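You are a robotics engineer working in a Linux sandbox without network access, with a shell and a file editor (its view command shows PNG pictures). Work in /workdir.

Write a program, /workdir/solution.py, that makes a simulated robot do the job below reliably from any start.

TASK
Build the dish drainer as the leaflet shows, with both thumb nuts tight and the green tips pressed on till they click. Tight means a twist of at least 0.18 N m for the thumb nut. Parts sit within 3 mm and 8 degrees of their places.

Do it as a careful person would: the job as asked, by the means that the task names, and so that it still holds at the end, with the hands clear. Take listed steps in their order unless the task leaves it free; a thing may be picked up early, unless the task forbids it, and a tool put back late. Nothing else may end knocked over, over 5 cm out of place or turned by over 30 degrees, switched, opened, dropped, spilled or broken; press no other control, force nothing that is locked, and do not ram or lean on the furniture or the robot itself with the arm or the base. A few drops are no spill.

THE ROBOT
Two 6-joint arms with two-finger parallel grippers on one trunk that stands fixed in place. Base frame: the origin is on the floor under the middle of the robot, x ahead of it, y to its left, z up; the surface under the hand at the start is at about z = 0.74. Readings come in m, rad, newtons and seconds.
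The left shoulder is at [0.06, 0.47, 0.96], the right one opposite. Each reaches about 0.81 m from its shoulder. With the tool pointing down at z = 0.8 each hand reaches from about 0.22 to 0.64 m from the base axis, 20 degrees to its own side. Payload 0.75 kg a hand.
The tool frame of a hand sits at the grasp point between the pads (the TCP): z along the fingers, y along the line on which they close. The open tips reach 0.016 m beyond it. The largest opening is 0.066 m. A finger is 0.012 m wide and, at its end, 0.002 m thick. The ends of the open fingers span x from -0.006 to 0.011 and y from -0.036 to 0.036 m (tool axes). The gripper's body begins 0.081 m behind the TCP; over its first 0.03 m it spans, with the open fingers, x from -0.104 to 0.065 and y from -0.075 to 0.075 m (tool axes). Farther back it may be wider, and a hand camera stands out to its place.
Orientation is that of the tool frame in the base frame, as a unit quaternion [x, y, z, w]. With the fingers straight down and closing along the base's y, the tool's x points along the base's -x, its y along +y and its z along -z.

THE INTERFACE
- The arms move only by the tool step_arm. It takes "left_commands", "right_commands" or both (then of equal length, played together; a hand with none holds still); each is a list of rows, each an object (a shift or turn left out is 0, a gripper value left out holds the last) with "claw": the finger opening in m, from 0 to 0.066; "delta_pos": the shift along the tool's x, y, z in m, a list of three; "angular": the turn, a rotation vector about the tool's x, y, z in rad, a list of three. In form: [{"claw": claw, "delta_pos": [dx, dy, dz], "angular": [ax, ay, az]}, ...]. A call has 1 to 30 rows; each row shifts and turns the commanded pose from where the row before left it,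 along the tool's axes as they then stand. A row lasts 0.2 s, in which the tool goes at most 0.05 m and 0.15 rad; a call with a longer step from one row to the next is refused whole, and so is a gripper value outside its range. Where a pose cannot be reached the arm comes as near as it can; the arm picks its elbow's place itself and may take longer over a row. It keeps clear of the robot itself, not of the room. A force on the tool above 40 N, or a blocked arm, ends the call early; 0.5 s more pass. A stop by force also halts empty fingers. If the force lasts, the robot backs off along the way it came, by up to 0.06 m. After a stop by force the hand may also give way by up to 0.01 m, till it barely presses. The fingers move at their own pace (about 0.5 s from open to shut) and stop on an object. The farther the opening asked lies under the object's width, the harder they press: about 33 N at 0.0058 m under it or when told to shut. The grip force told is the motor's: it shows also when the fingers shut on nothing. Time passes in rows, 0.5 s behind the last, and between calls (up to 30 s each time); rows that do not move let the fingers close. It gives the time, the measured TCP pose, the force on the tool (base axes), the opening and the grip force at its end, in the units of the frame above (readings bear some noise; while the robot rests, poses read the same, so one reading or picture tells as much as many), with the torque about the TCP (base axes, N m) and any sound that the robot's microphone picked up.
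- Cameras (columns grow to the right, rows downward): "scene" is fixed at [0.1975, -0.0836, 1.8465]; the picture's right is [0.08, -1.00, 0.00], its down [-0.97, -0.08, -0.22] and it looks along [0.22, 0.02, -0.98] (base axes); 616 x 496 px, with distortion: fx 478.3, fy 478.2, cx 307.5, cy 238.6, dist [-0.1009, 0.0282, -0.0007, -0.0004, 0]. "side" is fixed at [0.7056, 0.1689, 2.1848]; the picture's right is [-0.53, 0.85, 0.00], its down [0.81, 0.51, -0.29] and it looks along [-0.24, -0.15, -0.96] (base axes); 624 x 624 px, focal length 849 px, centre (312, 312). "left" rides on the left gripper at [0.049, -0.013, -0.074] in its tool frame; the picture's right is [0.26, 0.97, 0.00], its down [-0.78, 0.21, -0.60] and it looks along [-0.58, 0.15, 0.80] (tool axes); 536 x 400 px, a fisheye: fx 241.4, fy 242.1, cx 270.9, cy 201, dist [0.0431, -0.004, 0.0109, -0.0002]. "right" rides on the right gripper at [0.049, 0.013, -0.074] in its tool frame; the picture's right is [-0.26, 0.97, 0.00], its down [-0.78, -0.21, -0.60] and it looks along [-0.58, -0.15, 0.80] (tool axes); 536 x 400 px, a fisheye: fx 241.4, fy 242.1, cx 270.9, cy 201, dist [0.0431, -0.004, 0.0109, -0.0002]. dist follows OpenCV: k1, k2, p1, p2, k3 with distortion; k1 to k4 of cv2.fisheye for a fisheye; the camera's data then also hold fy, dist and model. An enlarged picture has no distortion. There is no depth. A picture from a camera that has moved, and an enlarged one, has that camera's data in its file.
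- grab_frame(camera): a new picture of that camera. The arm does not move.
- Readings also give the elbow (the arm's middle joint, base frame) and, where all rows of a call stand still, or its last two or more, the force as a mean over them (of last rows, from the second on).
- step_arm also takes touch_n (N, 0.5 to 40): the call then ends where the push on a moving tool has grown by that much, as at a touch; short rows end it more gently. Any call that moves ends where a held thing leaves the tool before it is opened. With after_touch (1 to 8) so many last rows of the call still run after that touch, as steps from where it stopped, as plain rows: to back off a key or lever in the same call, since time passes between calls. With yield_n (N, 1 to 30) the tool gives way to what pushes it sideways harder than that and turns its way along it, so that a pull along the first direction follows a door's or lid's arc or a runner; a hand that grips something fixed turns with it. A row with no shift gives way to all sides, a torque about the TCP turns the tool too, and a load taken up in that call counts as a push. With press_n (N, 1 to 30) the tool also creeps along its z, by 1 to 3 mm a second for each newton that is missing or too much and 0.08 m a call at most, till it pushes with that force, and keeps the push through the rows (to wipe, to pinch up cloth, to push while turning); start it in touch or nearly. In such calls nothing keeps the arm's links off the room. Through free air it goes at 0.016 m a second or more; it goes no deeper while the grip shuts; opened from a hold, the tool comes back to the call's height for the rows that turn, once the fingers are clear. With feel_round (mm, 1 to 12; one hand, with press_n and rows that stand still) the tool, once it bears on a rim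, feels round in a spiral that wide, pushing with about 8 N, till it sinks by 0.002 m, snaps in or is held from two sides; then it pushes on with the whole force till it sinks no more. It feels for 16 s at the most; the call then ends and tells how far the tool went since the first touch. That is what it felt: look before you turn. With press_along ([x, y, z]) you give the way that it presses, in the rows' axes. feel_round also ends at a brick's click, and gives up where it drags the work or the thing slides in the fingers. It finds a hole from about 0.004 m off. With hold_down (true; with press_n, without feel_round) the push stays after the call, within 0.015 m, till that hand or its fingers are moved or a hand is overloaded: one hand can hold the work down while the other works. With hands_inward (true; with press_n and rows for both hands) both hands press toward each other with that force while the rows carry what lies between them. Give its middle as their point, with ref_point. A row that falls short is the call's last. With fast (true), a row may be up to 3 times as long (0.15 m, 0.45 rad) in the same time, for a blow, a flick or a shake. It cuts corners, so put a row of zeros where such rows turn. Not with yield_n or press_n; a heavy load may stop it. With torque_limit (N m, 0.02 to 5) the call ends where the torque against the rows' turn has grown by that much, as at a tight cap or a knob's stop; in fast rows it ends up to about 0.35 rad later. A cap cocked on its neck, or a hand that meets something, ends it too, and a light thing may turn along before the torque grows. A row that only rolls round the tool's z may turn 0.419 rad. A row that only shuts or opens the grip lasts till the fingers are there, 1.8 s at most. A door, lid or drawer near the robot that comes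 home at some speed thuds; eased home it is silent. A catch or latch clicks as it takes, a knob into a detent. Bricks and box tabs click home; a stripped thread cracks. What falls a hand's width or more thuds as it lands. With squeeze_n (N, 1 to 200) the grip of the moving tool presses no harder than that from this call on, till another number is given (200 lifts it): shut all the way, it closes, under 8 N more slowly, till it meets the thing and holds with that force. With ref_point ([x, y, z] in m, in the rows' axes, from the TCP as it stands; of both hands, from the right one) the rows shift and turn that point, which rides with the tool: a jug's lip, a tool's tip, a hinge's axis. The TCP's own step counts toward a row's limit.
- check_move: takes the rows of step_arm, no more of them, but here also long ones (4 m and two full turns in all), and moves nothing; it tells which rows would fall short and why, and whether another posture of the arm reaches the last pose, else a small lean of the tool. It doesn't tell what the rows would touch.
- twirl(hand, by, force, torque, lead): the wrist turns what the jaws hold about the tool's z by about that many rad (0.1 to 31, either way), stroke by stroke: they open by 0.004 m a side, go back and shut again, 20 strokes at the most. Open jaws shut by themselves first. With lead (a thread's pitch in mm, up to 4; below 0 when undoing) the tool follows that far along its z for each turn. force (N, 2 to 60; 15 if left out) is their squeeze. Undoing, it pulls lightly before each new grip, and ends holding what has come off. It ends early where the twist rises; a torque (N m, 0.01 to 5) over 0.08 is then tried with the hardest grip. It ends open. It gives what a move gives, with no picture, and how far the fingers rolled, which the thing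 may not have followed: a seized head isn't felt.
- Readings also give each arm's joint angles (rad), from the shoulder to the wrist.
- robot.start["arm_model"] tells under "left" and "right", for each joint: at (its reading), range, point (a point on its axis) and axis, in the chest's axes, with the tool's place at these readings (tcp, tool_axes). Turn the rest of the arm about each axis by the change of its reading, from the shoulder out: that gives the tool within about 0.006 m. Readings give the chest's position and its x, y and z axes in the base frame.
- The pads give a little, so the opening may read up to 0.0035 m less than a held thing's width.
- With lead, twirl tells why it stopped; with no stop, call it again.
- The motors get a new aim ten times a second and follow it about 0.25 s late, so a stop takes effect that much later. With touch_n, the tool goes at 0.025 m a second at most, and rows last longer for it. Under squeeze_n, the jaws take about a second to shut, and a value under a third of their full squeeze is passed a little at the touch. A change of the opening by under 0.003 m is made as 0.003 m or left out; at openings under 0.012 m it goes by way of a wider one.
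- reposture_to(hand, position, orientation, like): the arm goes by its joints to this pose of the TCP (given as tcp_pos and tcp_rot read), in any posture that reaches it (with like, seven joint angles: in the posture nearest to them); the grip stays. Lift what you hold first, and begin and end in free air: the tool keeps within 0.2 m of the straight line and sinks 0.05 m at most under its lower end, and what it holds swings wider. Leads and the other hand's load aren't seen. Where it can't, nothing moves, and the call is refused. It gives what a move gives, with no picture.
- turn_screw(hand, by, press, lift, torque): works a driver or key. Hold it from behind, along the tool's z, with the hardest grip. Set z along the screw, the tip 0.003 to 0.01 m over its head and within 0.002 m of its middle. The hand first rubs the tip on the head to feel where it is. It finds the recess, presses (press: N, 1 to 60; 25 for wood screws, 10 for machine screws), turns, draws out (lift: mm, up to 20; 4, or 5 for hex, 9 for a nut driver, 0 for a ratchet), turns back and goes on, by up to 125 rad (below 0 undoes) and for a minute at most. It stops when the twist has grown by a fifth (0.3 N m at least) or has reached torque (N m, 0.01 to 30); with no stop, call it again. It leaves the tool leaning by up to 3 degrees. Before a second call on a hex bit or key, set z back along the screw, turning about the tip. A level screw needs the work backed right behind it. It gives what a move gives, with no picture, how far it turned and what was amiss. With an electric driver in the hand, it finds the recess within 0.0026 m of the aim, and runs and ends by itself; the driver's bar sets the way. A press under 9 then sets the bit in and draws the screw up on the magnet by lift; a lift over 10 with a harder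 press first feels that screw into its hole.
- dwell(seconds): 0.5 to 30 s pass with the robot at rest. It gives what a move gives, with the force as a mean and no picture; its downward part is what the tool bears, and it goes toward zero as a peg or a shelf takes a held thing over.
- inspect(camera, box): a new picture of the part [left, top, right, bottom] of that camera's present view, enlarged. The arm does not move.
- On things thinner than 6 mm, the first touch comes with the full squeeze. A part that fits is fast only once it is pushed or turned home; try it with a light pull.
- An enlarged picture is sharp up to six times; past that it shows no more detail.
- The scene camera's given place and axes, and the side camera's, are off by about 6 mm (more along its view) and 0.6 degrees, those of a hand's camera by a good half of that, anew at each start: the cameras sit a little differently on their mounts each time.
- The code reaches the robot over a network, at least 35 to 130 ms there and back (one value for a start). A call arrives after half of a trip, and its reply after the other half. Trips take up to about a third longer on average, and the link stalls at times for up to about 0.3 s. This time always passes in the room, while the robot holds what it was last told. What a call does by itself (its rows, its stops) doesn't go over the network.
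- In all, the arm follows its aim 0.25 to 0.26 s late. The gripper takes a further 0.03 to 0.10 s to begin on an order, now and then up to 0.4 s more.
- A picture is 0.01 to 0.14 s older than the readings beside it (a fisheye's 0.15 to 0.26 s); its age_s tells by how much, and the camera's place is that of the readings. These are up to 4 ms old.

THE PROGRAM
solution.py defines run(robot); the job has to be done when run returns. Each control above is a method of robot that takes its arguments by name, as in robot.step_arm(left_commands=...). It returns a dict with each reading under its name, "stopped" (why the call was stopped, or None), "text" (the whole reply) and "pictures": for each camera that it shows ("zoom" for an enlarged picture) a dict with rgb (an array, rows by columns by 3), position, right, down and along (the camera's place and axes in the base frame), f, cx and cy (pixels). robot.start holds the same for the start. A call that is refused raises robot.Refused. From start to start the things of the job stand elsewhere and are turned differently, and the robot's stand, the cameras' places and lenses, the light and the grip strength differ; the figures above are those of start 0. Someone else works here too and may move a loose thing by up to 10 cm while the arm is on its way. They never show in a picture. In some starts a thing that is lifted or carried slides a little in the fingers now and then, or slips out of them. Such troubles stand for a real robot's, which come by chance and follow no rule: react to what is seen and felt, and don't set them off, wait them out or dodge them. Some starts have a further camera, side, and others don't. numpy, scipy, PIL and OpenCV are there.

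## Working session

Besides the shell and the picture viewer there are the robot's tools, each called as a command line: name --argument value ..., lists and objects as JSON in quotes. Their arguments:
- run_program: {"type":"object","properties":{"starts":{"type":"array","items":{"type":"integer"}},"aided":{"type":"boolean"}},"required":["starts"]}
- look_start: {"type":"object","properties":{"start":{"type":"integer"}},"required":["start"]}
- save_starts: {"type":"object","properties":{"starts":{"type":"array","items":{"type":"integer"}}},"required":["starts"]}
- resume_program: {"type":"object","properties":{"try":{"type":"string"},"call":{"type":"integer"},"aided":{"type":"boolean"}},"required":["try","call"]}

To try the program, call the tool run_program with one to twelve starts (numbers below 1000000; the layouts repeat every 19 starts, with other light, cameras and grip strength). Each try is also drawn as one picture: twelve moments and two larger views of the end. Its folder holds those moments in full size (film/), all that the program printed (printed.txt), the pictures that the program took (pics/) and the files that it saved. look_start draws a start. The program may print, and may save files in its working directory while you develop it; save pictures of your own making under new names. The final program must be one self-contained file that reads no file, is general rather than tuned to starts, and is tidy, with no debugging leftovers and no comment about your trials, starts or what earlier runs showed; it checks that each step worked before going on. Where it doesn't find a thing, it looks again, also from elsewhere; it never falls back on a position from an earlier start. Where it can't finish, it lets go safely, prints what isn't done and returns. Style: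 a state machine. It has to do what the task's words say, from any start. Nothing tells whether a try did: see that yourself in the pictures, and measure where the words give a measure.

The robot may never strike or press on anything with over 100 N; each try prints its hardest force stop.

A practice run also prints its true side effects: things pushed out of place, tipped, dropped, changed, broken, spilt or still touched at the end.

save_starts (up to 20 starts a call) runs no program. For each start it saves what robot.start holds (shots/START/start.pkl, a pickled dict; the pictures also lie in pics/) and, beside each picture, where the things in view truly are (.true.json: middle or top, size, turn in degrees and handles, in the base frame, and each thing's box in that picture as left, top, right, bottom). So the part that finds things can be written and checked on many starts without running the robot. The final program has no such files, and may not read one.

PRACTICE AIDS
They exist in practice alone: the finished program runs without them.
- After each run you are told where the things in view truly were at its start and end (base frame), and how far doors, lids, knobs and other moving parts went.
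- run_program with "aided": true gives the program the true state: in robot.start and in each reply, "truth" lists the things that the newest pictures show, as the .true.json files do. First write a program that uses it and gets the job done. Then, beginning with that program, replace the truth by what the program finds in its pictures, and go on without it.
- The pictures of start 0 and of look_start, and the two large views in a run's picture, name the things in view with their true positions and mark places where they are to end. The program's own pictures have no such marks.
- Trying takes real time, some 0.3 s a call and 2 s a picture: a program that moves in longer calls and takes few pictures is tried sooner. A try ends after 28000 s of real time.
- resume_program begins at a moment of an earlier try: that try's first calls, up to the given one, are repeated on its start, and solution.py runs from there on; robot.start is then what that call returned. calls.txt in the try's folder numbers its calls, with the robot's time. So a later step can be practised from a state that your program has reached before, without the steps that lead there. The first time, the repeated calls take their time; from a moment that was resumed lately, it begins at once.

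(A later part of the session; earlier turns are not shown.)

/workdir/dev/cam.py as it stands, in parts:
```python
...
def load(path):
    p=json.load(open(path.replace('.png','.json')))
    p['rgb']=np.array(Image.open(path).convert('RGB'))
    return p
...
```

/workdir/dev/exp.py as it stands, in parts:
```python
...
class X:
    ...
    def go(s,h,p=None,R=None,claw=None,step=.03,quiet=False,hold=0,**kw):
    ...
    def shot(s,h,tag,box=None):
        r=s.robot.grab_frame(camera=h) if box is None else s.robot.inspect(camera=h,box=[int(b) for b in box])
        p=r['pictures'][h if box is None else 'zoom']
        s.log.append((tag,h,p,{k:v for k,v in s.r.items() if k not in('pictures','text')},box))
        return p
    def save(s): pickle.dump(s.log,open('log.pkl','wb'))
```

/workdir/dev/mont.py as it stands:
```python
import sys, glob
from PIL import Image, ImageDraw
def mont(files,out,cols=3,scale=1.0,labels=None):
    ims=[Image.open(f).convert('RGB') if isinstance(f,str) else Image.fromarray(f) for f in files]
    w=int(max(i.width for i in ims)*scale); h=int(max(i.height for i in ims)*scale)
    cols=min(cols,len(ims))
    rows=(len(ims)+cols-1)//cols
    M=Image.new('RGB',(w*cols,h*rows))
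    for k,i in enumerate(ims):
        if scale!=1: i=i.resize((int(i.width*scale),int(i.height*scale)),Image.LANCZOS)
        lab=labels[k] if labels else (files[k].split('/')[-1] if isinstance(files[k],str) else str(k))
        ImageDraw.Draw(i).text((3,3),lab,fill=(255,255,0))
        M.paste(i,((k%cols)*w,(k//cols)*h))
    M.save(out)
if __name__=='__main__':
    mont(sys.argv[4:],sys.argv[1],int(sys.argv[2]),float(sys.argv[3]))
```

```bash
cd /workdir; grep ^right runs/005_start1/printed.txt | head -16 | cut -c1-130; python3 - <<'E'
import pickle
L=pickle.load(open('/workdir/runs/005_start1/log.pkl','rb'))
L=[l for l in L if l[1]=='right']
for l in L[:10]: print(l[3]['right_joint angles'], [ (k,v) for k,v in l[3].items() if not k.startswith(('left_','right_','chest','clock'))])
E
```

```text
right 4 t 1.4 at [ 302.9 -449.4 1078.8] err mm [ 2.9  0.6 -1.2] deg [ 0.   -0.11 -0.23] F [4.2, 0.4, 1.8] w 0.0659 0.1 None
right 13 t 78.9 at [ 380.7 -100.8  998.4] err mm [ 0.7 -0.8 -1.6] deg [-0.46  0.11  0.  ] F [-6.1, -6.7, -2.0] w 0.0659 0.0 None
right 6 t 80.6 at [419.5 -69.  992. ] err mm [-3.26 -4.73 -1.28] deg [0.83 0.92 5.47] F [-4.0, -4.9, -1.9] w 0.0659 0.0 None
right 1 t 81.8 at [422.1 -70.4 986.7] err mm [-5.18 -4.19 -5.76] deg [0.89 0.83 5.62] F [3.4, 3.2, 0.8] w 0.0659 0.0 None
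right 1 t 83.0 at [427.1 -75.8 973.6] err mm [ -3.29  -2.74 -14.39] deg [-0.42  1.63  5.26] F [8.1, 10.4, 0.8] w 0.0659 0.0 None
right 1 t 84.2 at [415.5 -73.5 975. ] err mm [ -2.78  -2.96 -14.55] deg [-0.08  1.46  5.65] F [7.5, 9.2, 0.9] w 0.0659 0.1 None
right 4 t 86.0 at [419.9 -78.6 884.1] err mm [ -6.05  -5.17 -12.91] deg [0.27 1.56 4.9 ] F [4.6, 8.2, -1.9] w 0.0659 0.1 None
right 1 t 87.2 at [416.1 -84.6 888.7] err mm [ -6.23  -1.93 -12.02] deg [0.26 1.41 5.31] F [5.5, 7.2, -1.4] w 0.0659 0.1 None
right 1 t 88.4 at [415.9 -84.7 885. ] err mm [ -6.07  -3.5  -11.24] deg [0.22 1.63 5.28] F [4.2, 7.1, -0.7] w 0.0659 0.1 None
right 1 t 89.6 at [416.6 -84.  893.4] err mm [-5.84 -5.47 -1.47] deg [0.9  0.7  5.21] F [-3.3, -6.0, -1.2] w 0.0659 0.1 None
right 3 t 91.1 at [ 464.9 -120.   905.8] err mm [-1.05 -2.2  -1.5 ] deg [0.96 0.83 5.37] F [-6.4, -7.2, -0.9] w 0.0659 0.1 None
right 1 t 92.3 at [ 461.  -124.2  908. ] err mm [ 0.54 -2.64 -1.3 ] deg [0.9  0.65 4.9 ] F [-6.3, -8.6, -0.3] w 0.0659 0.0 None
right 1 t 93.5 at [ 454.2 -117.8  906.2] err mm [-1.88 -1.41 -2.86] deg [1.28 0.74 5.06] F [-5.9, -6.0, -1.2] w 0.0659 0.1 None
right 1 t 94.7 at [ 452.7 -120.8  909.1] err mm [-0.68 -2.72 -2.88] deg [1.33 0.95 4.97] F [-4.7, -6.0, -2.2] w 0.0659 0.0 None
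right 14 t 98.5 at [ 368.8 -143.8  942.5] err mm [ 1.59 -7.   -7.9 ] deg [0.59 1.22 5.45] F [5.2, 5.2, -0.8] w 0.0659 0.0 None
right 1 t 99.7 at [ 370.8 -146.5  950.1] err mm [ -1.1  -10.51  -1.88] deg [0.98 0.97 4.98] F [-4.8, -2.6, -1.0] w 0.0659 0.0 None
[0.895, 0.939, 0.0, 0.297, -0.168, 2.018, 1.468] [('stopped', None), ('right hand out of reach, approached as far as the arm can', 'row 6 (row 6: the arm is stretched; short by 0.008 m and 0.087 rad)'), ("right joints allow a turn about the tool's z of", [1.571, -4.538])]
[0.895, 0.946, 0.0, 0.302, -0.183, 2.011, 1.487] [('stopped', None), ("right joints allow a turn about the tool's z of", [0.0, 0.0])]
[0.88, 0.942, 0.0, 0.358, -0.173, 1.986, 1.494] [('stopped', None), ("right joints allow a turn about the tool's z of", [1.571, -4.538])]
[0.901, 0.934, 0.0, 0.372, -0.178, 2.007, 1.517] [('stopped', None), ("right joints allow a turn about the tool's z of", [1.571, -4.538])]
[0.946, 0.581, 0.0, 1.354, -0.372, 1.059, 1.445] [('stopped', None), ("right joints allow a turn about the tool's z of", [1.571, -4.363])]
[0.946, 0.557, 0.0, 1.382, -0.37, 1.063, 1.443] [('stopped', None), ("right joints allow a turn about the tool's z of", [1.571, -4.363])]
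[0.946, 0.557, 0.0, 1.398, -0.375, 1.044, 1.471] [('stopped', None), ("right joints allow a turn about the tool's z of", [1.571, -4.538])]
[0.951, 0.559, 0.0, 1.363, -0.38, 1.091, 1.501] [('stopped', None), ("right joints allow a turn about the tool's z of", [1.571, -4.538])]
[0.792, 0.724, 0.0, 0.995, -0.216, 1.459, 1.503] [('stopped', None), ("right joints allow a turn about the tool's z of", [1.396, -4.538])]
[0.792, 0.77, 0.0, 0.909, -0.215, 1.576, 1.496] [('stopped', None), ("right joints allow a turn about the tool's z of", [1.571, -4.538])]
```

```bash
cd /workdir; cat > dev/v0.py <<'E'
import numpy as np, cv2, pickle
from scipy.spatial.transform import Rotation as Ro
np.set_printoptions(precision=2, suppress=True, linewidth=170)
MM=1e-3
def rot(v): return Ro.from_rotvec(v).as_matrix()
def rotvec(R): return Ro.from_matrix(R).as_rotvec()
def pose(p=(0,0,0),R=None):
    T=np.eye(4); T[:3,3]=p
    if R is not None: T[:3,:3]=R
    return T
def inv(T): return pose(-T[:3,:3].T@T[:3,3],T[:3,:3].T)
def at(T,P): return np.asarray(P,float)@T[:3,:3].T+T[:3,3]
def unit(v): return v/np.maximum(np.linalg.norm(v,axis=-1,keepdims=True),1e-12)
class View:
    def __init__(s,p):
        s.rgb=p['rgb']; s.h,s.w=s.rgb.shape[:2]
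        u,_,vt=np.linalg.svd(np.array([p['right'],p['down'],p['along']],float).T)
        s.T=pose(p['position'],u@vt); s.Ti=inv(s.T)
        s.f=p['f']; s.fy=p.get('fy',s.f); s.c=np.array([p['cx'],p['cy']]); s.model=p.get('model'); s.k=p.get('dist')
        s.log=np.log(cv2.GaussianBlur(s.rgb.astype(np.float32),(0,0),.7)+12)
    def px(s,P):
        X=at(s.Ti,P)
        if s.model=='fisheye':
            r=np.hypot(X[...,0],X[...,1]); th=np.arctan2(r,X[...,2]); k=s.k; t2=th*th
            g=th*(1+t2*(k[0]+t2*(k[1]+t2*(k[2]+t2*k[3]))))/np.maximum(r,1e-12)
            x,y=X[...,0]*g,X[...,1]*g
        else:
            z=np.maximum(X[...,2],1e-3); x,y=X[...,0]/z,X[...,1]/z
            if s.model:
                k1,k2,p1,p2,k3=s.k; r2=x*x+y*y; g=1+r2*(k1+r2*(k2+r2*k3))
                x,y=x*g+2*p1*x*y+p2*(r2+2*x*x),y*g+p1*(r2+2*y*y)+2*p2*x*y
        return np.stack([s.f*x,s.fy*y],-1)+s.c
def circ(c,r,n,sign):
    a=np.arange(n)*2*np.pi/n; d=np.stack([np.cos(a),np.sin(a),0*a],1)
    return np.hstack([np.array(c)+r*d,np.stack([-d[:,1],d[:,0],0*a],1),d*sign])
def line(a,b,n,side):
    a,b=np.array(a,float),np.array(b,float); t=(np.arange(n)+.5)/n
    return np.hstack([a+(b-a)*t[:,None],np.tile(unit(b-a),(n,1)),np.tile(side,(n,1))])
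def rect(c,w,h,step,sign,r=0):
    o=[];x,y,z=c
    for s in(-1,1):
        o.append(line((x-w/2+r,y+s*h/2,z),(x+w/2-r,y+s*h/2,z),max(3,int(w/step)),(0,s*sign,0)))
        o.append(line((x+s*w/2,y-h/2+r,z),(x+s*w/2,y+h/2-r,z),max(3,int(h/step)),(s*sign,0,0)))
    return np.vstack(o)
HOOPH=[(u,v) for u in(-145,-110,-75,-40,-5) for v in(15,-75)]
PEGH=[(50,-15),(130,-15),(50,-82),(130,-82)]
def base_model():
    o=[circ((u,v,0),4.55,12,1) for u,v in HOOPH]+[circ((u,v,0),7.3,16,1) for u,v in PEGH]
    o+=[rect((u,85,0),14.6,14.6,3,1,1) for u in(-150,35)]+[rect((115,66,0),77,57,6,1,2),rect((0,0,0),340,220,8,-1,14)]
    E=np.vstack(o); E[:,:3]*=MM; return E
def measure(v,E,T,L,w):
    P=at(T,E[:,:3]); uv=v.px(P)
    t=unit(v.px(P+E[:,3:6]@T[:3,:3].T*1e-4)-uv); n=np.stack([t[:,1],-t[:,0]],1)
    n*=np.sign(((v.px(P+E[:,6:9]@T[:3,:3].T*1e-4)-uv)*n).sum(1))[:,None]
    ok=(uv[:,0]>3)&(uv[:,1]>3)&(uv[:,0]<v.w-4)&(uv[:,1]<v.h-4)
    if v.model=='fisheye': ok&=np.linalg.norm(uv-v.c,axis=1)<270
    s=np.arange(-L-2,L+2.01,.5)
    G=(uv[:,None]+s[None,:,None]*n[:,None]).astype(np.float32)
    I=cv2.remap(v.log,G[...,0],G[...,1],cv2.INTER_LINEAR,borderMode=cv2.BORDER_REPLICATE)
    lin=np.exp(I)@np.float32([1,1,1]); p=I@np.float32(w)
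    g=(lin[:,4:]-lin[:,:-4])/lin.max(1,keepdims=True); ss=s[2:-2]
    pk=(g[:,1:-1]>=g[:,:-2])&(g[:,1:-1]>g[:,2:])&(g[:,1:-1]>.04)
    den=g[:,:-2]-2*g[:,1:-1]+g[:,2:]
    off=ss[1:-1]+.25*(g[:,:-2]-g[:,2:])/np.where(np.abs(den)>1e-9,den,-1)
    sc=np.where(pk,np.minimum(g[:,1:-1],.15)*np.exp(-.5*(off/(L*.6))**2),0)
    k=sc.argmax(1); i=np.arange(len(k))
    return P,uv,n,off[i,k],ok&(sc[i,k]>0),ok
def fit(v,E,T,Ls=(12,8,6,4,3,2,2)):
    for L in Ls:
        P,uv,n,d,ok,vis=measure(v,E,T,L,(1,1,1))
        c=T[:3,3]; J=np.zeros((len(P),6))
        for a in range(3):
            e=np.eye(3)[a]
            J[:,a]=((v.px(P+e*1e-5)-uv)*n).sum(1)/1e-5
            J[:,3+a]=((v.px(P+np.cross(e,P-c)*1e-4)-uv)*n).sum(1)/1e-4
        x=np.zeros(6)
        for it in range(6):
            r=d-J@x; w=ok/(1+(r/max(L*.25*.8**it,.3))**2)**2
            x=np.linalg.solve(J.T@(J*w[:,None])+np.diag([1e3]*3+[10]*3),J.T@(w*d))
        T=pose(c+x[:3],rot(x[3:])@T[:3,:3])
    good=ok&(np.abs(r)<.7)
    return T,good.sum(),vis.sum(),np.sqrt(np.mean(r[good]**2)) if good.any() else 9
def search(v,E,T0,rng,n=12,sa=.04,sp=.008):
    best=None
    for k in range(n):
        c=v.T[:3,3]+v.T[:3,2]*.09
        D=pose(c+rng.normal(size=3)*sp*(k>0),rot(rng.normal(size=3)*sa*(k>0)))@pose(-c)
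        r=fit(v,E,D@T0)
        if best is None or r[1]>best[1]: best=r
        if best[1]>.55*best[2] and k>=1: break
    return best
def draw(v,E,T,sc=1):
    im=cv2.resize(v.rgb,None,fx=sc,fy=sc,interpolation=cv2.INTER_CUBIC)
    for u in v.px(at(T,E[:,:3])):
        u=(u+.5)*sc-.5
        if np.abs(u).max()<5000: cv2.circle(im,(int(u[0]*16),int(u[1]*16)),12,(255,0,0),-1,cv2.LINE_AA,4)
    return im
E
cat > dev/a1.py <<'E'
import sys; sys.path.insert(0,'dev')
from v0 import *
from mont import mont
E=base_model(); rng=np.random.default_rng(0)
out={}
for st,(bx,by,yaw) in {0:(.457,.007,-87.2),1:(.4,.015,-92),3:(.466,.003,-91)}.items():
    L=pickle.load(open(f'runs/005_start{st}/log.pkl','rb'))
    TB=pose((bx,by,.765),rot([0,0,np.radians(yaw)]))
    ims=[];last={}
    for l in L:
        if l[0]!='cal': continue
        h=l[1]; v=View(l[2])
        T,g,n,rms=search(v,E,last.get(h,TB),rng,30)
        if g>.4*n: last[h]=T
        Tt=pose(l[3][h+'_tcp_pos'],Ro.from_quat(l[3][h+'_tcp_rot']).as_matrix())
        camtrue=TB@inv(T)@v.T
        tooltrue=TB@inv(T)@Tt
        out.setdefault((st,h),[]).append(dict(q=np.array(l[3][h+'_joint angles']),T=Tt,cam=v.T,camtrue=camtrue,g=g,n=n,rms=rms,F=l[3][h+'_wrist_force'],M=l[3][h+'_ft_torque'],cmd=l[5],seen=T))
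        if st==1 and len(out[(st,h)])<=20: print(h,g,n,'%.2f'%rms,(tooltrue[:3,3]-Tt[:3,3])*1e3,np.degrees(rotvec(tooltrue[:3,:3]@Tt[:3,:3].T)),'tool',np.degrees(rotvec(Tt[:3,:3].T@tooltrue[:3,:3])))
        ims.append(draw(v,E,T))
    if st==1: mont(ims[::12],'pics/m.png',3)
pickle.dump(out,open('dev/a1.pkl','wb'))
E
time python3 dev/a1.py
```

```text
left 141 146 0.27 [-4.05 -1.29 -2.39] [-4.13  1.19  6.17] tool [-0.18  3.82 -6.47]
left 135 139 0.23 [-4.72 -0.59 -2.42] [-4.27  1.02  6.11] tool [-0.05  3.94 -6.42]
left 134 140 0.24 [-4.81 -0.97 -2.67] [-4.31  1.    6.11] tool [-0.03  3.96 -6.41]
left 128 146 0.24 [-4.8  -1.2  -2.44] [-4.13  1.01  6.22] tool [-0.07  3.97 -6.4 ]
left 154 154 0.17 [-4.28 -0.06 -0.81] [-5.12  1.58  5.53] tool [ 3.26  0.27 -6.97]
left 168 169 0.16 [-3.82 -0.12 -0.16] [-5.07  1.51  5.68] tool [ 3.32  0.14 -7.02]
left 152 152 0.16 [-3.67  0.27 -0.45] [-5.15  1.48  5.67] tool [ 3.25 -0.07 -7.09]
left 160 161 0.15 [-3.23  0.34  0.17] [-5.09  1.63  5.78] tool [ 3.22  0.09 -7.18]
left 160 166 0.24 [-6.17 -2.86 -3.77] [-3.97  1.19  5.3 ] tool [ 0.77  3.91 -5.43]
left 153 159 0.27 [-6.05 -2.75 -4.17] [-4.06  1.16  5.49] tool [ 0.81  3.96 -5.62]
left 152 163 0.27 [-6.41 -2.2  -3.8 ] [-4.18  1.29  5.39] tool [ 0.79  4.01 -5.61]
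left 161 166 0.27 [-6.33 -2.08 -3.64] [-4.2   1.33  5.37] tool [ 0.82  3.98 -5.64]
left 226 296 0.28 [-2.63 -0.99 -0.14] [-4.67  1.69  5.23] tool [ 3.5  -2.2  -5.91]
left 241 307 0.27 [-3.11 -1.32  0.28] [-4.65  1.59  5.29] tool [ 3.4  -2.32 -5.93]
left 260 325 0.27 [-3.54 -1.81  0.28] [-4.51  1.52  5.48] tool [ 3.31 -2.24 -6.06]
left 254 325 0.28 [-3.78 -1.26  0.4 ] [-4.67  1.4   5.45] tool [ 3.33 -2.36 -6.06]
left 238 252 0.27 [-3.43 -3.13  0.76] [-3.77  1.7   6.41] tool [ 2.01  3.14 -6.66]
left 243 255 0.27 [-3.41 -3.5   0.35] [-3.78  1.74  6.29] tool [ 2.04  3.22 -6.51]
left 240 251 0.27 [-3.31 -3.84  0.64] [-3.74  1.61  6.43] tool [ 2.15  3.1  -6.61]
left 235 253 0.27 [-3.33 -3.35  0.89] [-3.7   1.64  6.52] tool [ 2.25  2.98 -6.7 ]
right 145 152 0.20 [  3.93 -10.28 -13.79] [-3.48  2.26  1.39] tool [ 3.9  -0.46 -1.95]
right 149 152 0.22 [ 6.64 -6.87 -4.91] [-2.06  1.2   1.09] tool [ 2.16 -0.47 -1.42]
right 141 147 0.20 [ 6.   -7.57 -4.41] [-1.74  0.97  1.27] tool [ 1.75 -0.53 -1.5 ]
right 144 149 0.21 [ 6.52 -7.54 -4.24] [-1.79  0.98  1.25] tool [ 1.78 -0.6  -1.48]
right 129 133 0.14 [ 9.82 -6.15 -3.58] [-2.13  0.52  0.79] tool [ 1.76 -0.14 -1.52]
right 129 133 0.14 [ 9.89 -6.52 -3.9 ] [-2.15  0.49  0.82] tool [ 1.76 -0.18 -1.55]
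right 130 132 0.17 [ 9.84 -6.52 -3.96] [-2.14  0.44  0.83] tool [ 1.72 -0.25 -1.56]
right 128 132 0.14 [ 9.68 -6.84 -3.44] [-2.19  0.5   0.79] tool [ 1.78 -0.3  -1.55]
right 72 72 0.08 [ 7.44 -6.57 -3.43] [-1.85  0.89  1.1 ] tool [ 1.73 -0.54 -1.47]
right 70 70 0.08 [ 7.41 -6.75 -3.1 ] [-1.72  1.02  1.14] tool [ 1.71 -0.49 -1.46]
right 76 76 0.07 [ 7.56 -6.81 -2.84] [-1.86  1.01  1.07] tool [ 1.81 -0.57 -1.42]
right 74 74 0.07 [ 7.36 -6.84 -2.88] [-1.72  0.97  1.14] tool [ 1.67 -0.54 -1.46]
right 284 395 0.27 [ 5.59  1.23 -4.52] [-0.87  1.05  1.54] tool [-0.81  1.44 -1.23]
right 286 396 0.27 [ 5.21  1.34 -4.18] [-0.87  0.98  1.55] tool [-0.77  1.39 -1.26]
right 290 396 0.29 [ 5.42  1.39 -4.48] [-0.86  1.05  1.56] tool [-0.85  1.39 -1.27]
right 292 396 0.29 [ 5.39  1.58 -4.06] [-0.88  1.05  1.56] tool [-0.83  1.44 -1.26]
right 138 139 0.18 [ 9.88 -7.18 -3.5 ] [-2.3   0.42  0.71] tool [ 1.85 -0.51 -1.52]
right 134 135 0.16 [ 9.77 -7.17 -3.58] [-2.27  0.42  0.71] tool [ 1.8  -0.54 -1.52]
right 129 131 0.16 [10.01 -7.61 -3.38] [-2.26  0.4   0.74] tool [ 1.74 -0.59 -1.56]
right 129 131 0.17 [ 9.98 -7.43 -3.41] [-2.22  0.35  0.74] tool [ 1.66 -0.56 -1.59]
real	0m5.811s
user	0m5.739s
sys	0m0.167s
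```

View /workdir/pics/m.png

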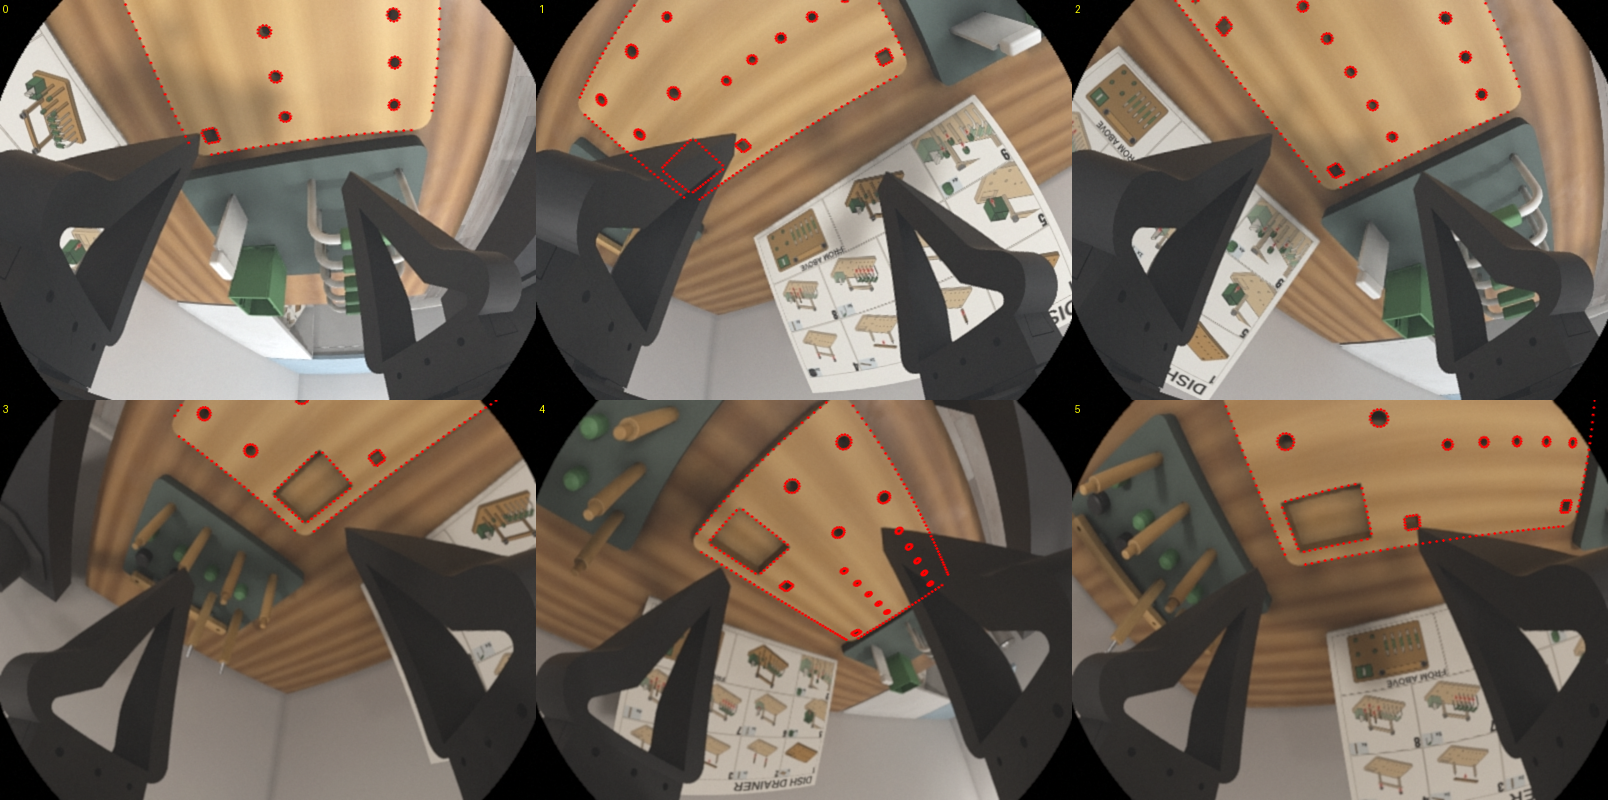

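```bash
cd /workdir; cat > dev/a2.py <<'E'
import sys; sys.path.insert(0,'dev')
from v0 import *
from scipy.optimize import least_squares
out=pickle.load(open('dev/a1.pkl','rb'))
JI=[0,1,3,4,5,6]
def mk(am,chest):
    a=np.array(am['axis'])[JI]; a=unit(a); p=np.array(am['point'])[JI]+chest; q0=np.array(am['at'])[JI]
    u,_,vt=np.linalg.svd(np.array(am['tool_axes']).T)
    M=pose(np.array(am['tcp'])+chest,u@vt)
    def fk(q,full=False):
        T=np.eye(4); A=[];P=[]
        for i in range(6):
            A.append(T[:3,:3]@a[i]); P.append(at(T,p[i]))
            R=rot(a[i]*(q[i]-q0[i])); T=T@pose(p[i]-R@p[i],R)
        return (T@M,np.array(A),np.array(P)) if full else T@M
    return fk
for (st,h),D in out.items():
    d0=pickle.load(open(f'shots/{st}/start.pkl','rb'))
    fk=mk(d0['arm_model'][h],np.array([0,0,.96]))
    D=[d for d in D if d['g']>.45*d['n']]
    e=np.array([np.r_[(fk(d['q'][JI])[:3,3]-d['T'][:3,3])*1e3,np.degrees(rotvec(fk(d['q'][JI])[:3,:3]@d['T'][:3,:3].T))] for d in D])
    mt=np.array([np.r_[(inv(d['T'])@d['cam'])[:3,3]*1e3,np.degrees(rotvec((inv(d['T'])@d['cam'])[:3,:3]))] for d in D])
    print(st,h,len(D),'fk-read',e.mean(0),e.std(0),'mount',mt.mean(0),mt.std(0))
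    def res(x,mode):
        r=[]
        for d in D:
            q=d['q'][JI]; T,A,P=fk(q,True)
            dq=x[:6].copy()
            if mode>=1:
                g=np.array([0,0,-1.])
                ms=[((P[1]+P[2])/2,1.,2),((P[2]+P[4])/2,.8,3),(P[4]+(T[:3,3]-P[4])*.45,.9,6)]
                tau=np.array([sum(m*9.8*A[j]@np.cross(c-P[j],g) for c,m,k in ms if j<k) for j in range(6)])
                dq[[1,2,3,4]]+=x[15:19]*tau[[1,2,3,4]]
            if mode>=2:
                Jm=np.hstack([np.cross(A,T[:3,3]-P),A]); tq=Jm@np.r_[d['F'],d['M']]
                dq+=x[19:25]*tq
            C=pose(x[12:15]*[1,1,0],rot([0,0,x[14]]))@fk(q+dq)@inv(T)@d['cam']@pose(x[6:9],rot(x[9:12]))
            tip=np.array([0,0,.12])
            r+=[(at(C,tip)-at(d['camtrue'],tip))*1e3,np.degrees(rotvec(C[:3,:3]@d['camtrue'][:3,:3].T))*3]
        pr=x/np.r_[[.06]*6,[.003]*3,[.005]*3,.001,.001,.01,[.01]*4,[.01]*6]
        return np.r_[np.concatenate(r),pr*.3]
    for mode in(0,1,2):
        s=least_squares(res,np.zeros(25),args=(mode,),x_scale=.01)
        r=s.fun[:-25].reshape(-1,6)/[1,1,1,3,3,3]
        print('  ',mode,'rms',r.std(0),'dq',np.degrees(s.x[:6]),'mount',s.x[6:9]*1e3,np.degrees(s.x[9:12]),'sag',np.degrees(s.x[15:19]),np.degrees(s.x[19:]) if mode==2 else '')
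E
python3 dev/a2.py
```

```text
0 left 36 fk-read [ 0.01 -0.01  0.19 -0.02 -0.01  0.  ] [0.25 0.24 0.38 0.06 0.06 0.07] mount [ 48.34 -12.85 -74.2  -31.15 -24.02  72.41] [0.21 0.23 0.16 0.06 0.05 0.05]
   0 rms [0.34 0.27 0.42 0.06 0.1  0.06] dq [ 1.08  0.16 -0.01 -2.23 -1.19 -0.5 ] mount [-4.1  -0.58 -1.15] [-0.34  0.03  0.08] sag [0. 0. 0. 0.] 
   1 rms [0.34 0.26 0.37 0.06 0.1  0.07] dq [ 1.11  0.47 -1.1  -2.17 -1.25 -0.54] mount [-4.1  -0.1  -1.48] [-0.34  0.06  0.1 ] sag [-0.03  0.28 -0.33 -0.34] 
   2 rms [0.32 0.27 0.37 0.06 0.1  0.07] dq [ 1.11  0.57 -1.12 -2.18 -1.27 -0.57] mount [-4.12  0.   -1.57] [-0.33  0.06  0.09] sag [-0.04  0.28 -0.32 -0.35] [-0.03 -0.01  0.01  0.04 -0.02  0.04]
0 right 36 fk-read [-0.03  0.05 -0.03 -0.   -0.   -0.01] [0.29 0.3  0.32 0.06 0.06 0.06] mount [ 48.44  13.09 -73.81 -25.69 -33.41 100.79] [0.27 0.24 0.17 0.06 0.06 0.05]
   0 rms [0.33 0.43 0.32 0.07 0.07 0.07] dq [ 0.96  0.5  -0.33 -2.7   0.07  0.05] mount [1.67 1.91 4.91] [ 0.05 -0.14 -0.11] sag [0. 0. 0. 0.] 
   1 rms [0.26 0.33 0.29 0.07 0.08 0.07] dq [ 0.97  0.02  1.19 -2.7   0.04  0.21] mount [1.26 1.39 5.66] [ 0.09 -0.21 -0.17] sag [ 0.03 -0.37 -0.37  0.81] 
   2 rms [0.25 0.3  0.28 0.07 0.08 0.07] dq [ 0.96 -0.08  1.24 -2.7   0.04  0.24] mount [1.21 1.31 5.77] [ 0.09 -0.2  -0.17] sag [ 0.04 -0.37 -0.37  0.88] [ 0.03  0.02 -0.01  0.05  0.02  0.47]
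1 left 36 fk-read [ 0.02  0.02 -0.06  0.    0.01 -0.  ] [0.26 0.29 0.45 0.07 0.06 0.06] mount [ 48.69 -12.89 -74.34 -31.22 -23.94  72.47] [0.15 0.19 0.13 0.06 0.06 0.05]
   0 rms [0.34 0.4  0.26 0.09 0.1  0.05] dq [-0.68  0.01  0.11  3.88 -1.89  3.49] mount [-0.83  0.6  -1.24] [-0.16  0.01 -0.01] sag [0. 0. 0. 0.] 
   1 rms [0.35 0.37 0.22 0.09 0.1  0.05] dq [-0.71 -0.25  0.92  3.84 -1.89  3.53] mount [-0.82  0.43 -1.29] [-0.14 -0.01 -0.03] sag [ 0.02 -0.19  0.09  0.  ] 
   2 rms [0.34 0.36 0.18 0.1  0.09 0.06] dq [-0.72 -0.2   1.01  3.83 -1.91  3.5 ] mount [-0.86  0.46 -1.35] [-0.13 -0.01 -0.03] sag [ 0.02 -0.21  0.13 -0.06] [-0.01 -0.01  0.02  0.1  -0.01  0.02]
1 right 36 fk-read [ 0.07 -0.08  0.04 -0.01  0.02 -0.02] [0.29 0.25 0.34 0.06 0.06 0.06] mount [ 48.67  12.55 -73.82 -25.72 -33.31 100.84] [0.29 0.26 0.18 0.07 0.07 0.05]
   0 rms [0.56 0.67 1.55 0.28 0.26 0.15] dq [-0.38  0.98 -1.01 -0.06  1.97 -0.89] mount [2.33 1.91 3.81] [-0.45 -0.03 -0.01] sag [0. 0. 0. 0.] 
   1 rms [0.55 0.57 1.43 0.28 0.23 0.12] dq [-0.39  1.01  4.38 -0.05  1.82 -0.85] mount [1.94 1.71 3.76] [-0.33 -0.14 -0.09] sag [-0.01 -1.44 -0.99  0.57] 
   2 rms [0.52 0.55 1.43 0.27 0.23 0.12] dq [-0.37  0.95  4.85 -0.05  1.84 -0.79] mount [1.87 1.6  3.91] [-0.32 -0.15 -0.1 ] sag [-0.01 -1.56 -1.07  0.66] [-0.01  0.06 -0.02 -0.03  0.05  0.29]
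3 left 36 fk-read [ 0.01  0.02  0.04 -0.01 -0.01 -0.  ] [0.21 0.27 0.32 0.05 0.06 0.06] mount [ 48.57 -13.01 -74.28 -31.13 -24.02  72.5 ] [0.21 0.14 0.14 0.05 0.05 0.04]
   0 rms [0.31 0.21 0.24 0.05 0.08 0.04] dq [ 0.38  0.06  0.27 -2.52  0.33  0.11] mount [ 3.71 -1.68  0.35] [-0.25  0.13  0.06] sag [0. 0. 0. 0.] 
   1 rms [0.31 0.22 0.24 0.04 0.08 0.04] dq [ 0.38  0.08  0.11 -2.52  0.29  0.12] mount [ 3.7 -1.5  0.1] [-0.24  0.13  0.07] sag [ 0.    0.05 -0.15 -0.22] 
   2 rms [0.3  0.22 0.24 0.04 0.08 0.04] dq [ 0.38  0.12  0.1  -2.52  0.28  0.1 ] mount [ 3.68 -1.45  0.09] [-0.24  0.13  0.07] sag [-0.    0.04 -0.13 -0.18] [-0.02 -0.    0.01  0.07 -0.02  0.  ]
3 right 36 fk-read [ 0.01  0.14 -0.02  0.   -0.01 -0.  ] [0.28 0.31 0.36 0.06 0.06 0.06] mount [ 48.39  12.69 -73.79 -25.65 -33.41 100.86] [0.26 0.26 0.18 0.05 0.06 0.05]
   0 rms [0.45 0.68 0.56 0.13 0.16 0.1 ] dq [ 1.51  0.71 -0.51 -3.04 -0.91 -1.11] mount [-1.29 -2.02 -2.72] [-0.07  0.01  0.  ] sag [0. 0. 0. 0.] 
   1 rms [0.39 0.63 0.55 0.12 0.18 0.1 ] dq [ 1.55  0.33  0.44 -3.02 -0.98 -0.91] mount [-1.67 -2.39 -2.26] [-0.   -0.08 -0.09] sag [ 0.03 -0.23 -0.71  0.68] 
   2 rms [0.39 0.62 0.51 0.12 0.17 0.09] dq [ 1.57  0.27  0.35 -3.01 -0.95 -0.84] mount [-1.64 -2.44 -2.12] [-0.02 -0.08 -0.09] sag [ 0.03 -0.2  -0.71  0.68] [ 0.03 -0.01 -0.01  0.24  0.04  0.02]
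```

```bash
cd /workdir; cat > dev/kin0.py <<'E'
from v0 import *
JI=[0,1,3,4,5,6]
def mk(am,chest=np.array([0,0,.96])):
    a=np.array(am['axis'])[JI]; a=unit(a); p=np.array(am['point'])[JI]+chest; q0=np.array(am['at'])[JI]
    u,_,vt=np.linalg.svd(np.array(am['tool_axes']).T)
    M=pose(np.array(am['tcp'])+chest,u@vt)
    def fk(q,full=False):
        T=np.eye(4); A=[];P=[]
        for i in range(6):
            A.append(T[:3,:3]@a[i]); P.append(at(T,p[i]))
            R=rot(a[i]*(q[i]-q0[i])); T=T@pose(p[i]-R@p[i],R)
        return (T@M,np.array(A),np.array(P)) if full else T@M
    return fk
def ik(fk,G,q):
    q=np.array(q,float)
    for i in range(20):
        T,A,P=fk(q,True); J=np.hstack([np.cross(A,T[:3,3]-P),A]).T
        e=np.r_[G[:3,3]-T[:3,3],rotvec(G[:3,:3]@T[:3,:3].T)]
        q+=np.linalg.solve(J.T@J+1e-7*np.eye(6),J.T@e)
        if np.abs(e).max()<1e-6: break
    return q
E
cat > dev/a3.py <<'E'
import sys; sys.path.insert(0,'dev')
from kin0 import *
out=pickle.load(open('dev/a1.pkl','rb'))
for st in (0,1,3):
    h='left'; D=out[(st,h)]
    d0=pickle.load(open(f'shots/{st}/start.pkl','rb')); fk=mk(d0['arm_model'][h])
    if st==0:
        T,A,P=fk(np.zeros(6),True); np.set_printoptions(precision=4); print(T,A,P,sep='\n'); T,A,P=mk(d0['arm_model']['right'])(np.zeros(6),True); print(T,A,P,sep='\n');np.set_printoptions(precision=1)
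    prev=None; E=[]
    for d in D:
        q=d['q'][JI]; qc=ik(fk,pose(*d['cmd']),q)
        T,A,P=fk(q,True); tq=np.hstack([np.cross(A,T[:3,3]-P),A])@np.r_[d['F'],d['M']]
        if prev is not None:
            E.append(np.r_[qc-prev,qc-q,tq])
            if st==1 and len(E)<20: print('dq',(q-prev)*1e3,'cmd-q',(qc-q)*1e3,'tau',tq*10)
        prev=q
    E=np.array(E)
    print(st,[ (round(float(np.median(E[E[:,j]>.015,6+j]))*1e3,1),round(float(np.median(E[E[:,j]<-.015,6+j]))*1e3,1)) for j in range(6)], 'kp',[round(float(np.polyfit(E[:,6+j],E[:,12+j],1)[0]),1) for j in range(6)])
E
python3 dev/a3.py
```

```text
[[ 1.      0.0006 -0.0009  0.1195]
 [-0.0006  1.     -0.      0.47  ]
 [ 0.0009  0.      1.      1.7597]
 [ 0.      0.      0.      1.    ]]
[[ 0.      0.     -1.    ]
 [-0.0001  1.      0.    ]
 [-0.0001  1.      0.    ]
 [ 0.     -0.     -1.    ]
 [-0.0001  1.      0.    ]
 [ 0.0001  0.0001 -1.    ]]
[[0.06   0.47   0.912 ]
 [0.06   0.47   0.96  ]
 [0.1196 0.47   1.26  ]
 [0.1195 0.47   1.46  ]
 [0.1195 0.4699 1.56  ]
 [0.1195 0.47   1.6647]]
[[ 1.     -0.0009 -0.0007  0.1196]
 [ 0.0009  1.     -0.0001 -0.47  ]
 [ 0.0007  0.0001  1.      1.7598]
 [ 0.      0.      0.      1.    ]]
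[[ 0.      0.      1.    ]
 [-0.0001  1.      0.    ]
 [-0.0001  1.      0.    ]
 [-0.     -0.0001  1.    ]
 [-0.      1.      0.0001]
 [ 0.0001 -0.0001  1.    ]]
[[ 0.06   -0.47    0.9119]
 [ 0.06   -0.47    0.96  ]
 [ 0.1195 -0.47    1.2601]
 [ 0.1196 -0.47    1.46  ]
 [ 0.1196 -0.4701  1.5601]
 [ 0.1196 -0.47    1.6649]]
0 [(3.0, -0.0), (12.0, -13.2), (2.7, -15.0), (-5.2, -8.0), (8.9, 3.9), (3.2, -2.8)] kp [-3.4, 13.9, -146.0, -8.2, 77.8, 0.9]
dq [ 0.  0. 19. -7.  0. 12.] cmd-q [ 3.1 -7.   4.5 -7.1  2.2  3.3] tau [  3.6  -4.2 -16.6  -0.1 -10.8   0.3]
dq [12. -2.  9. -7.  0.  7.] cmd-q [ 2.2 -2.5  3.2 -7.2  3.8  4. ] tau [ 3.5 -3.6 -7.9  0.1 -5.6 -0.1]
dq [ 0.  0. -2. 28. 14.  0.] cmd-q [ 1.9  1.4 -5.6 -7.4 11.1  8.3] tau [-8.2  7.3 10.9 -2.1  3.9 -0.3]
dq [  -57.   -59.   -38.   -44.  -206. -1414.] cmd-q [  1.7 -16.6  -6.2 -11.   -6.    2.7] tau [ 4.6 12.9  2.4  2.7 -2.5  0.4]
dq [-30. -12.  23.  42.  -8. -29.] cmd-q [  2.4 -17.4   5.  -10.2  -3.8   3.9] tau [  6.7  -1.7 -23.8  -0.6 -16.3  -0.2]
dq [ -2.   0.   0.   4. -21. -25.] cmd-q [ 0.9  8.  -3.6 -9.9 -2.3  3.1] tau [ 3.7 -6.4  0.9  0.7  4.  -0.1]
dq [  2.   0.  21.   0. -21.   9.] cmd-q [  4.5   5.3  -0.6 -11.9  -0.5   6.6] tau [  2.1 -12.2 -20.8  -0.9  -9.6   0.3]
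dq [ 182.   -9. -100.  -70.  483. 1176.] cmd-q [ 1.4 -7.8 -6.9 -6.   0.5  4.6] tau [-3.6 13.9 13.8  0.6  2.6 -0.2]
dq [  0.  -5.  37.  -7. -24.  -7.] cmd-q [  5.7 -14.9   1.5 -12.7   1.1   0.6] tau [  6.8  -0.6 -21.5   0.1 -15.9   0.1]
dq [  5. -21.  24.  -9. -25.  18.] cmd-q [  6.3 -17.6  10.4 -11.4  -5.6   6.1] tau [  6.   -1.8 -23.6  -1.1 -16.5  -0.1]
dq [  0. -24.  18.  16. -10.  17.] cmd-q [ -0.3 -18.5  10.3  -3.6  -8.    6.8] tau [  7.2   0.1 -22.3  -1.5 -16.5   0.1]
dq [ -162.   216.  -376.   204.   -49. -1818.] cmd-q [-1.4  7.2 -6.8 -6.6  1.3 -1.5] tau [-2.   9.1 23.9 -0.  17.   0. ]
dq [ 10.   0.  21.  -5.  -5. -20.] cmd-q [ 3.4 -8.5  8.7 -7.8 -2.7  2.2] tau [  3.3 -13.  -22.2  -0.6 -13.2  -0.4]
dq [  0. -33.  68.   3. -28.  11.] cmd-q [  3.7 -22.    8.   -3.8  -3.6   3.7] tau [  4.5  -1.8 -24.6  -0.4 -20.   -0.5]
dq [ -7. -12.  20.   0.  -9.  17.] cmd-q [  1.6 -20.4   1.4  -7.8  -0.9   0.1] tau [ -3.   -7.  -28.4  -1.9 -20.6   0.4]
dq [  79. -142.  333.   39. -136. 1549.] cmd-q [  3.5 -13.7  -0.2  -5.2   4.7   2.7] tau [  4.6   3.6 -21.5   0.7 -16.3  -0.3]
dq [  0.   0. -40.  -6.  51. -20.] cmd-q [ -0.3   9.7 -12.9  -6.6   4.8  -1.3] tau [ 1.5 10.  24.5  2.  13.1  0.2]
dq [ -7. -26.  70.  13. -35.  -8.] cmd-q [  3.  -16.    3.7  -9.3  -4.8   0.1] tau [  0.6   2.5 -21.   -1.  -15.7   0.1]
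dq [-14.  -3.   3.  15. -11. -44.] cmd-q [ 0.9 -7.5 -9.2 -5.7  2.4  1.7] tau [-0.9  8.1  1.6 -1.  -2.6 -0.1]
1 [(3.0, 2.0), (9.3, -16.0), (1.9, -14.6), (-8.9, -11.0), (7.2, -0.1), (4.5, 0.7)] kp [10.0, 12.2, -187.2, -8.4, 135.1, -0.8]
3 [(3.4, 0.5), (17.0, -11.5), (-5.0, -19.7), (-4.1, -7.0), (11.4, 5.2), (0.9, -3.9)] kp [20.3, -3.6, -162.3, -6.4, 139.2, 0.6]
```

```bash
cd /workdir; cat > dev/k1.py <<'E'
from v0 import *
def Rx(a): c,s=np.cos(a),np.sin(a); return np.array([[1,0,0],[0,c,-s],[0,s,c]])
def Ry(a): c,s=np.cos(a),np.sin(a); return np.array([[c,0,s],[0,1,0],[-s,0,c]])
def Rz(a): c,s=np.cos(a),np.sin(a); return np.array([[c,-s,0],[s,c,0],[0,0,1]])
DOWN=np.diag([-1.,1,-1])
UP=np.array([.05955,0,.3]); FORE=.3; HAND=.1998
SH={'left':np.array([.06,.47,.96]),'right':np.array([.06,-.47,.96])}
SG={'left':np.array([-1,1,1,-1,1,-1]),'right':np.ones(6)}
def chain(S,q):
    R1=Rz(q[0]); R2=R1@Ry(q[1]); E=S+R2@UP; R3=R1@Ry(q[1]+q[2]); W=E+R3[:,2]*FORE
    R4=R3@Rz(q[3]); R=R4@Ry(q[4])@Rz(q[5])
    return pose(W+R[:,2]*HAND,R),np.array([[0,0,1],R1[:,1],R1[:,1],R3[:,2],R4[:,1],R[:,2]]),np.array([S,S,E,W,W,W])
def fk(S,q): return chain(S,q)[0]
def ik(S,T,seed):
    w=T[:3,3]-T[:3,2]*HAND-S; a=np.arctan2(w[1],w[0]); d=np.linalg.norm(w); L=np.linalg.norm(UP); off=np.arctan2(UP[0],UP[2])
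    c=(d*d-L*L-FORE**2)/(2*L*FORE)
    if abs(c)>1: return None
    b=np.arccos(c); q2=np.arccos(w[2]/d)-np.arctan2(FORE*np.sin(b),L+FORE*np.cos(b))-off; q3=b+off
    R=(Rz(a)@Ry(q2+q3)).T@T[:3,:3]
    q=np.array([a,q2,q3,np.arctan2(R[1,2],R[0,2]),np.arccos(np.clip(R[2,2],-1,1)),np.arctan2(R[2,1],-R[2,0])])
    o=[q,q*[1,1,1,1,-1,1]+[0,0,0,np.pi,0,np.pi]]
    o=[seed+(x-seed+np.pi)%(2*np.pi)-np.pi for x in o]
    return min(o,key=lambda x:np.abs(x-seed).sum())
def readq(h,r):
    q0=np.array(r[h+'_joint angles'])[[0,1,3,4,5,6]]*SG[h]
    T,A,P=chain(SH[h],q0)
    J=np.vstack([np.eye(6)/6e-4,np.cross(A,T[:3,3]-P).T/1e-4,A.T/7e-4,(np.cross(A,P[2]-P)*(np.arange(6)<2)[:,None]).T/2e-4])
    e=np.r_[np.zeros(6),(r[h+'_tcp_pos']-T[:3,3])/1e-4,rotvec(Ro.from_quat(r[h+'_tcp_rot']).as_matrix()@T[:3,:3].T)/7e-4,(r[h+'_elbow']-P[2])/2e-4]
    x=np.linalg.lstsq(J,e,rcond=None)[0]
    readq.res=e-J@x
    return q0+x
E
cat > solution.py <<'E'
import sys; sys.path.insert(0,'/workdir/dev')
from exp import X
import exp
from k1 import *
def run(robot):
    x=X(robot); go=x.go; shot=x.shot
    rng=np.random.default_rng(1)
    go('left',[.3,.45,1.08],DOWN); h='right'
    D=[]
    for p in ([.42,-.1,.9],[.40,-.33,.95]):
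        go(h,p,DOWN,hold=2)
        q0=ik(SH[h],pose(*x.cmd[h]),readq(h,x.r))
        amp=np.array([1,3,3,1.5,1.5,1.5])*1e-3
        seq=[2]*5+[0]*3+[1]*6+[-1]*16+[0]*2+[.5]*24+[-8,0,0,8,0,0,-12,12,-12,12]
        qc=q0.copy()
        for s in seq:
            qc=qc+s*amp*[1,1,-1,1,1,1]
            T=fk(SH[h],qc); go(h,T[:3,3],T[:3,:3],quiet=True,hold=1)
            D.append((x.r['clock'],qc-q0,readq(h,x.r)-q0,readq.res.copy(),x.r[h+'_wrist_force']))
    pickle.dump(D,open('sys.pkl','wb'))
    go(h,[.45,-.25,1.05],Rx(.8)@Rz(np.pi/2)@DOWN)
    for R in (Rx(np.pi/2)@Rz(np.pi/2)@DOWN,Rx(np.pi/2)@DOWN):
        go(h,[.42,-.05,1.1],R,hold=2)
        for w in (.066,0):
            go(h,claw=w,hold=3)
            p=robot.start['pictures']['scene']; v=View(p); c=v.px(np.array([.42,-.11,1.1]))
            shot('scene','g',[c[0]-80,c[1]-70,c[0]+80,c[1]+70])
            c=v.px(np.array([.42,-.06,1.1]))
            shot('scene','g2',[c[0]-40,c[1]-30,c[0]+40,c[1]+30])
    x.save()
E
```

```text
(no output)
```

run_program --starts '[0]'

```text
start 0: the program ran to its end; ended at 165 s after 150 calls; force stops 0; side effects: none; picture: runs/006_start0/film.png
truly, at the start (base frame, m): dish drainer base middle [0.457, 0.007, 0.752], turned -87.0 degrees; plate hoop middle [0.418, 0.415, 0.793], turned -90.0 degrees; plate hoop middle [0.418, 0.371, 0.793], turned -90.0 degrees; plate hoop middle [0.418, 0.327, 0.793], turned -90.0 degrees; plate hoop middle [0.418, 0.283, 0.793], turned -90.0 degrees; plate hoop middle [0.418, 0.239, 0.793], turned -90.0 degrees; bottle peg middle [0.354, -0.245, 0.801], turned -88.0 degrees; bottle peg middle [0.416, -0.243, 0.801], turned -88.0 degrees; bottle peg middle [0.478, -0.24, 0.801], turned -88.0 degrees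; bottle peg middle [0.54, -0.238, 0.801], turned -88.0 degrees; rail post middle [0.553, -0.352, 0.818], turned -88.0 degrees; rail post middle [0.493, -0.355, 0.818], turned -88.0 degrees; cloth rail middle [0.456, -0.416, 0.774], turned 2.0 degrees; cutlery cup middle [0.558, 0.38, 0.8], turned -90.0 degrees; cup divider middle [0.555, 0.265, 0.795], turned 0.0 degrees; peg tip middle [0.346, -0.303, 0.771], turned -88.0 degrees
truly, at the end (base frame, m): dish drainer base middle [0.457, 0.007, 0.752], turned -87.0 degrees; plate hoop middle [0.418, 0.415, 0.793], turned -90.0 degrees; plate hoop middle [0.418, 0.371, 0.793], turned -90.0 degrees; plate hoop middle [0.418, 0.327, 0.793], turned -90.0 degrees; plate hoop middle [0.418, 0.283, 0.793], turned -90.0 degrees; plate hoop middle [0.418, 0.239, 0.793], turned -90.0 degrees; bottle peg middle [0.354, -0.245, 0.801], turned -88.0 degrees; bottle peg middle [0.416, -0.243, 0.801], turned -88.0 degrees; bottle peg middle [0.478, -0.24, 0.801], turned -88.0 degrees; bottle peg middle [0.54, -0.238, 0.801], turned -88.0 degrees; rail post middle [0.553, -0.352, 0.818], turned -88.0 degrees; rail post middle [0.493, -0.355, 0.818], turned -88.0 degrees; cloth rail middle [0.456, -0.416, 0.774], turned 2.0 degrees; cutlery cup middle [0.558, 0.38, 0.8], turned -90.0 degrees; cup divider middle [0.555, 0.265, 0.795], turned 0.0 degrees; peg tip middle [0.346, -0.303, 0.771], turned -88.0 degrees
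left 15 t 3.6 at [ 300.2  450.6 1078.4] err mm [ 0.2  0.6 -1.6] deg [-0.69  0.    0.  ] F [3.8, 0.1, 2.3] w 0.0659 0.0 None
right 10 t 6.7 at [419.7 -99.4 899.6] err mm [-0.3  0.6 -0.4] deg [-0.23 -0.11  0.46] F [-5.3, -5.7, 0.7] w 0.0659 0.0 None
right 9 t 78.4 at [ 402.7 -327.6  947.7] err mm [ 2.7  2.4 -2.3] deg [-0.23  0.46 -0.11] F [5.7, 2.7, -1.1] w 0.0659 0.1 None
right 14 t 150.8 at [ 446.7 -250.2 1051.2] err mm [-3.3 -0.2  1.2] deg [-0.61  0.06 -0.15] F [-5.2, 0.3, -1.5] w 0.0659 0.1 None
right 7 t 153.3 at [ 417.5  -50.2 1097.7] err mm [-2.5 -0.2 -2.3] deg [-0.57 -0.    0.11] F [-2.6, -3.5, 0.8] w 0.0659 0.1 None
right 1 t 154.7 at [ 417.7  -50.1 1097.7] err mm [-2.3 -0.1 -2.3] deg [-0.57 -0.    0.11] F [-3.3, -3.4, 0.0] w 0.0659 0.2 None
right 1 t 156.8 at [ 418.3  -49.8 1096.4] err mm [-1.7  0.2 -3.6] deg [-0.57 -0.    0.11] F [-3.2, -2.2, -0.5] w 0.0 25.9 None
right 13 t 160.8 at [ 419.1  -49.  1098.1] err mm [-0.9  1.  -1.9] deg [-0.81 -0.08  0.08] F [-2.6, -1.8, 0.9] w 0.0 25.5 None
right 1 t 162.6 at [ 419.1  -49.  1098.2] err mm [-0.9  1.  -1.8] deg [-0.81 -0.08  0.08] F [-2.8, -0.6, 0.3] w 0.0659 0.2 None
right 1 t 164.8 at [ 419.2  -48.9 1098.3] err mm [-0.8  1.1 -1.7] deg [-0.65 -0.08  0.08] F [-1.8, -0.7, -0.7] w 0.0 25.7 None
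```

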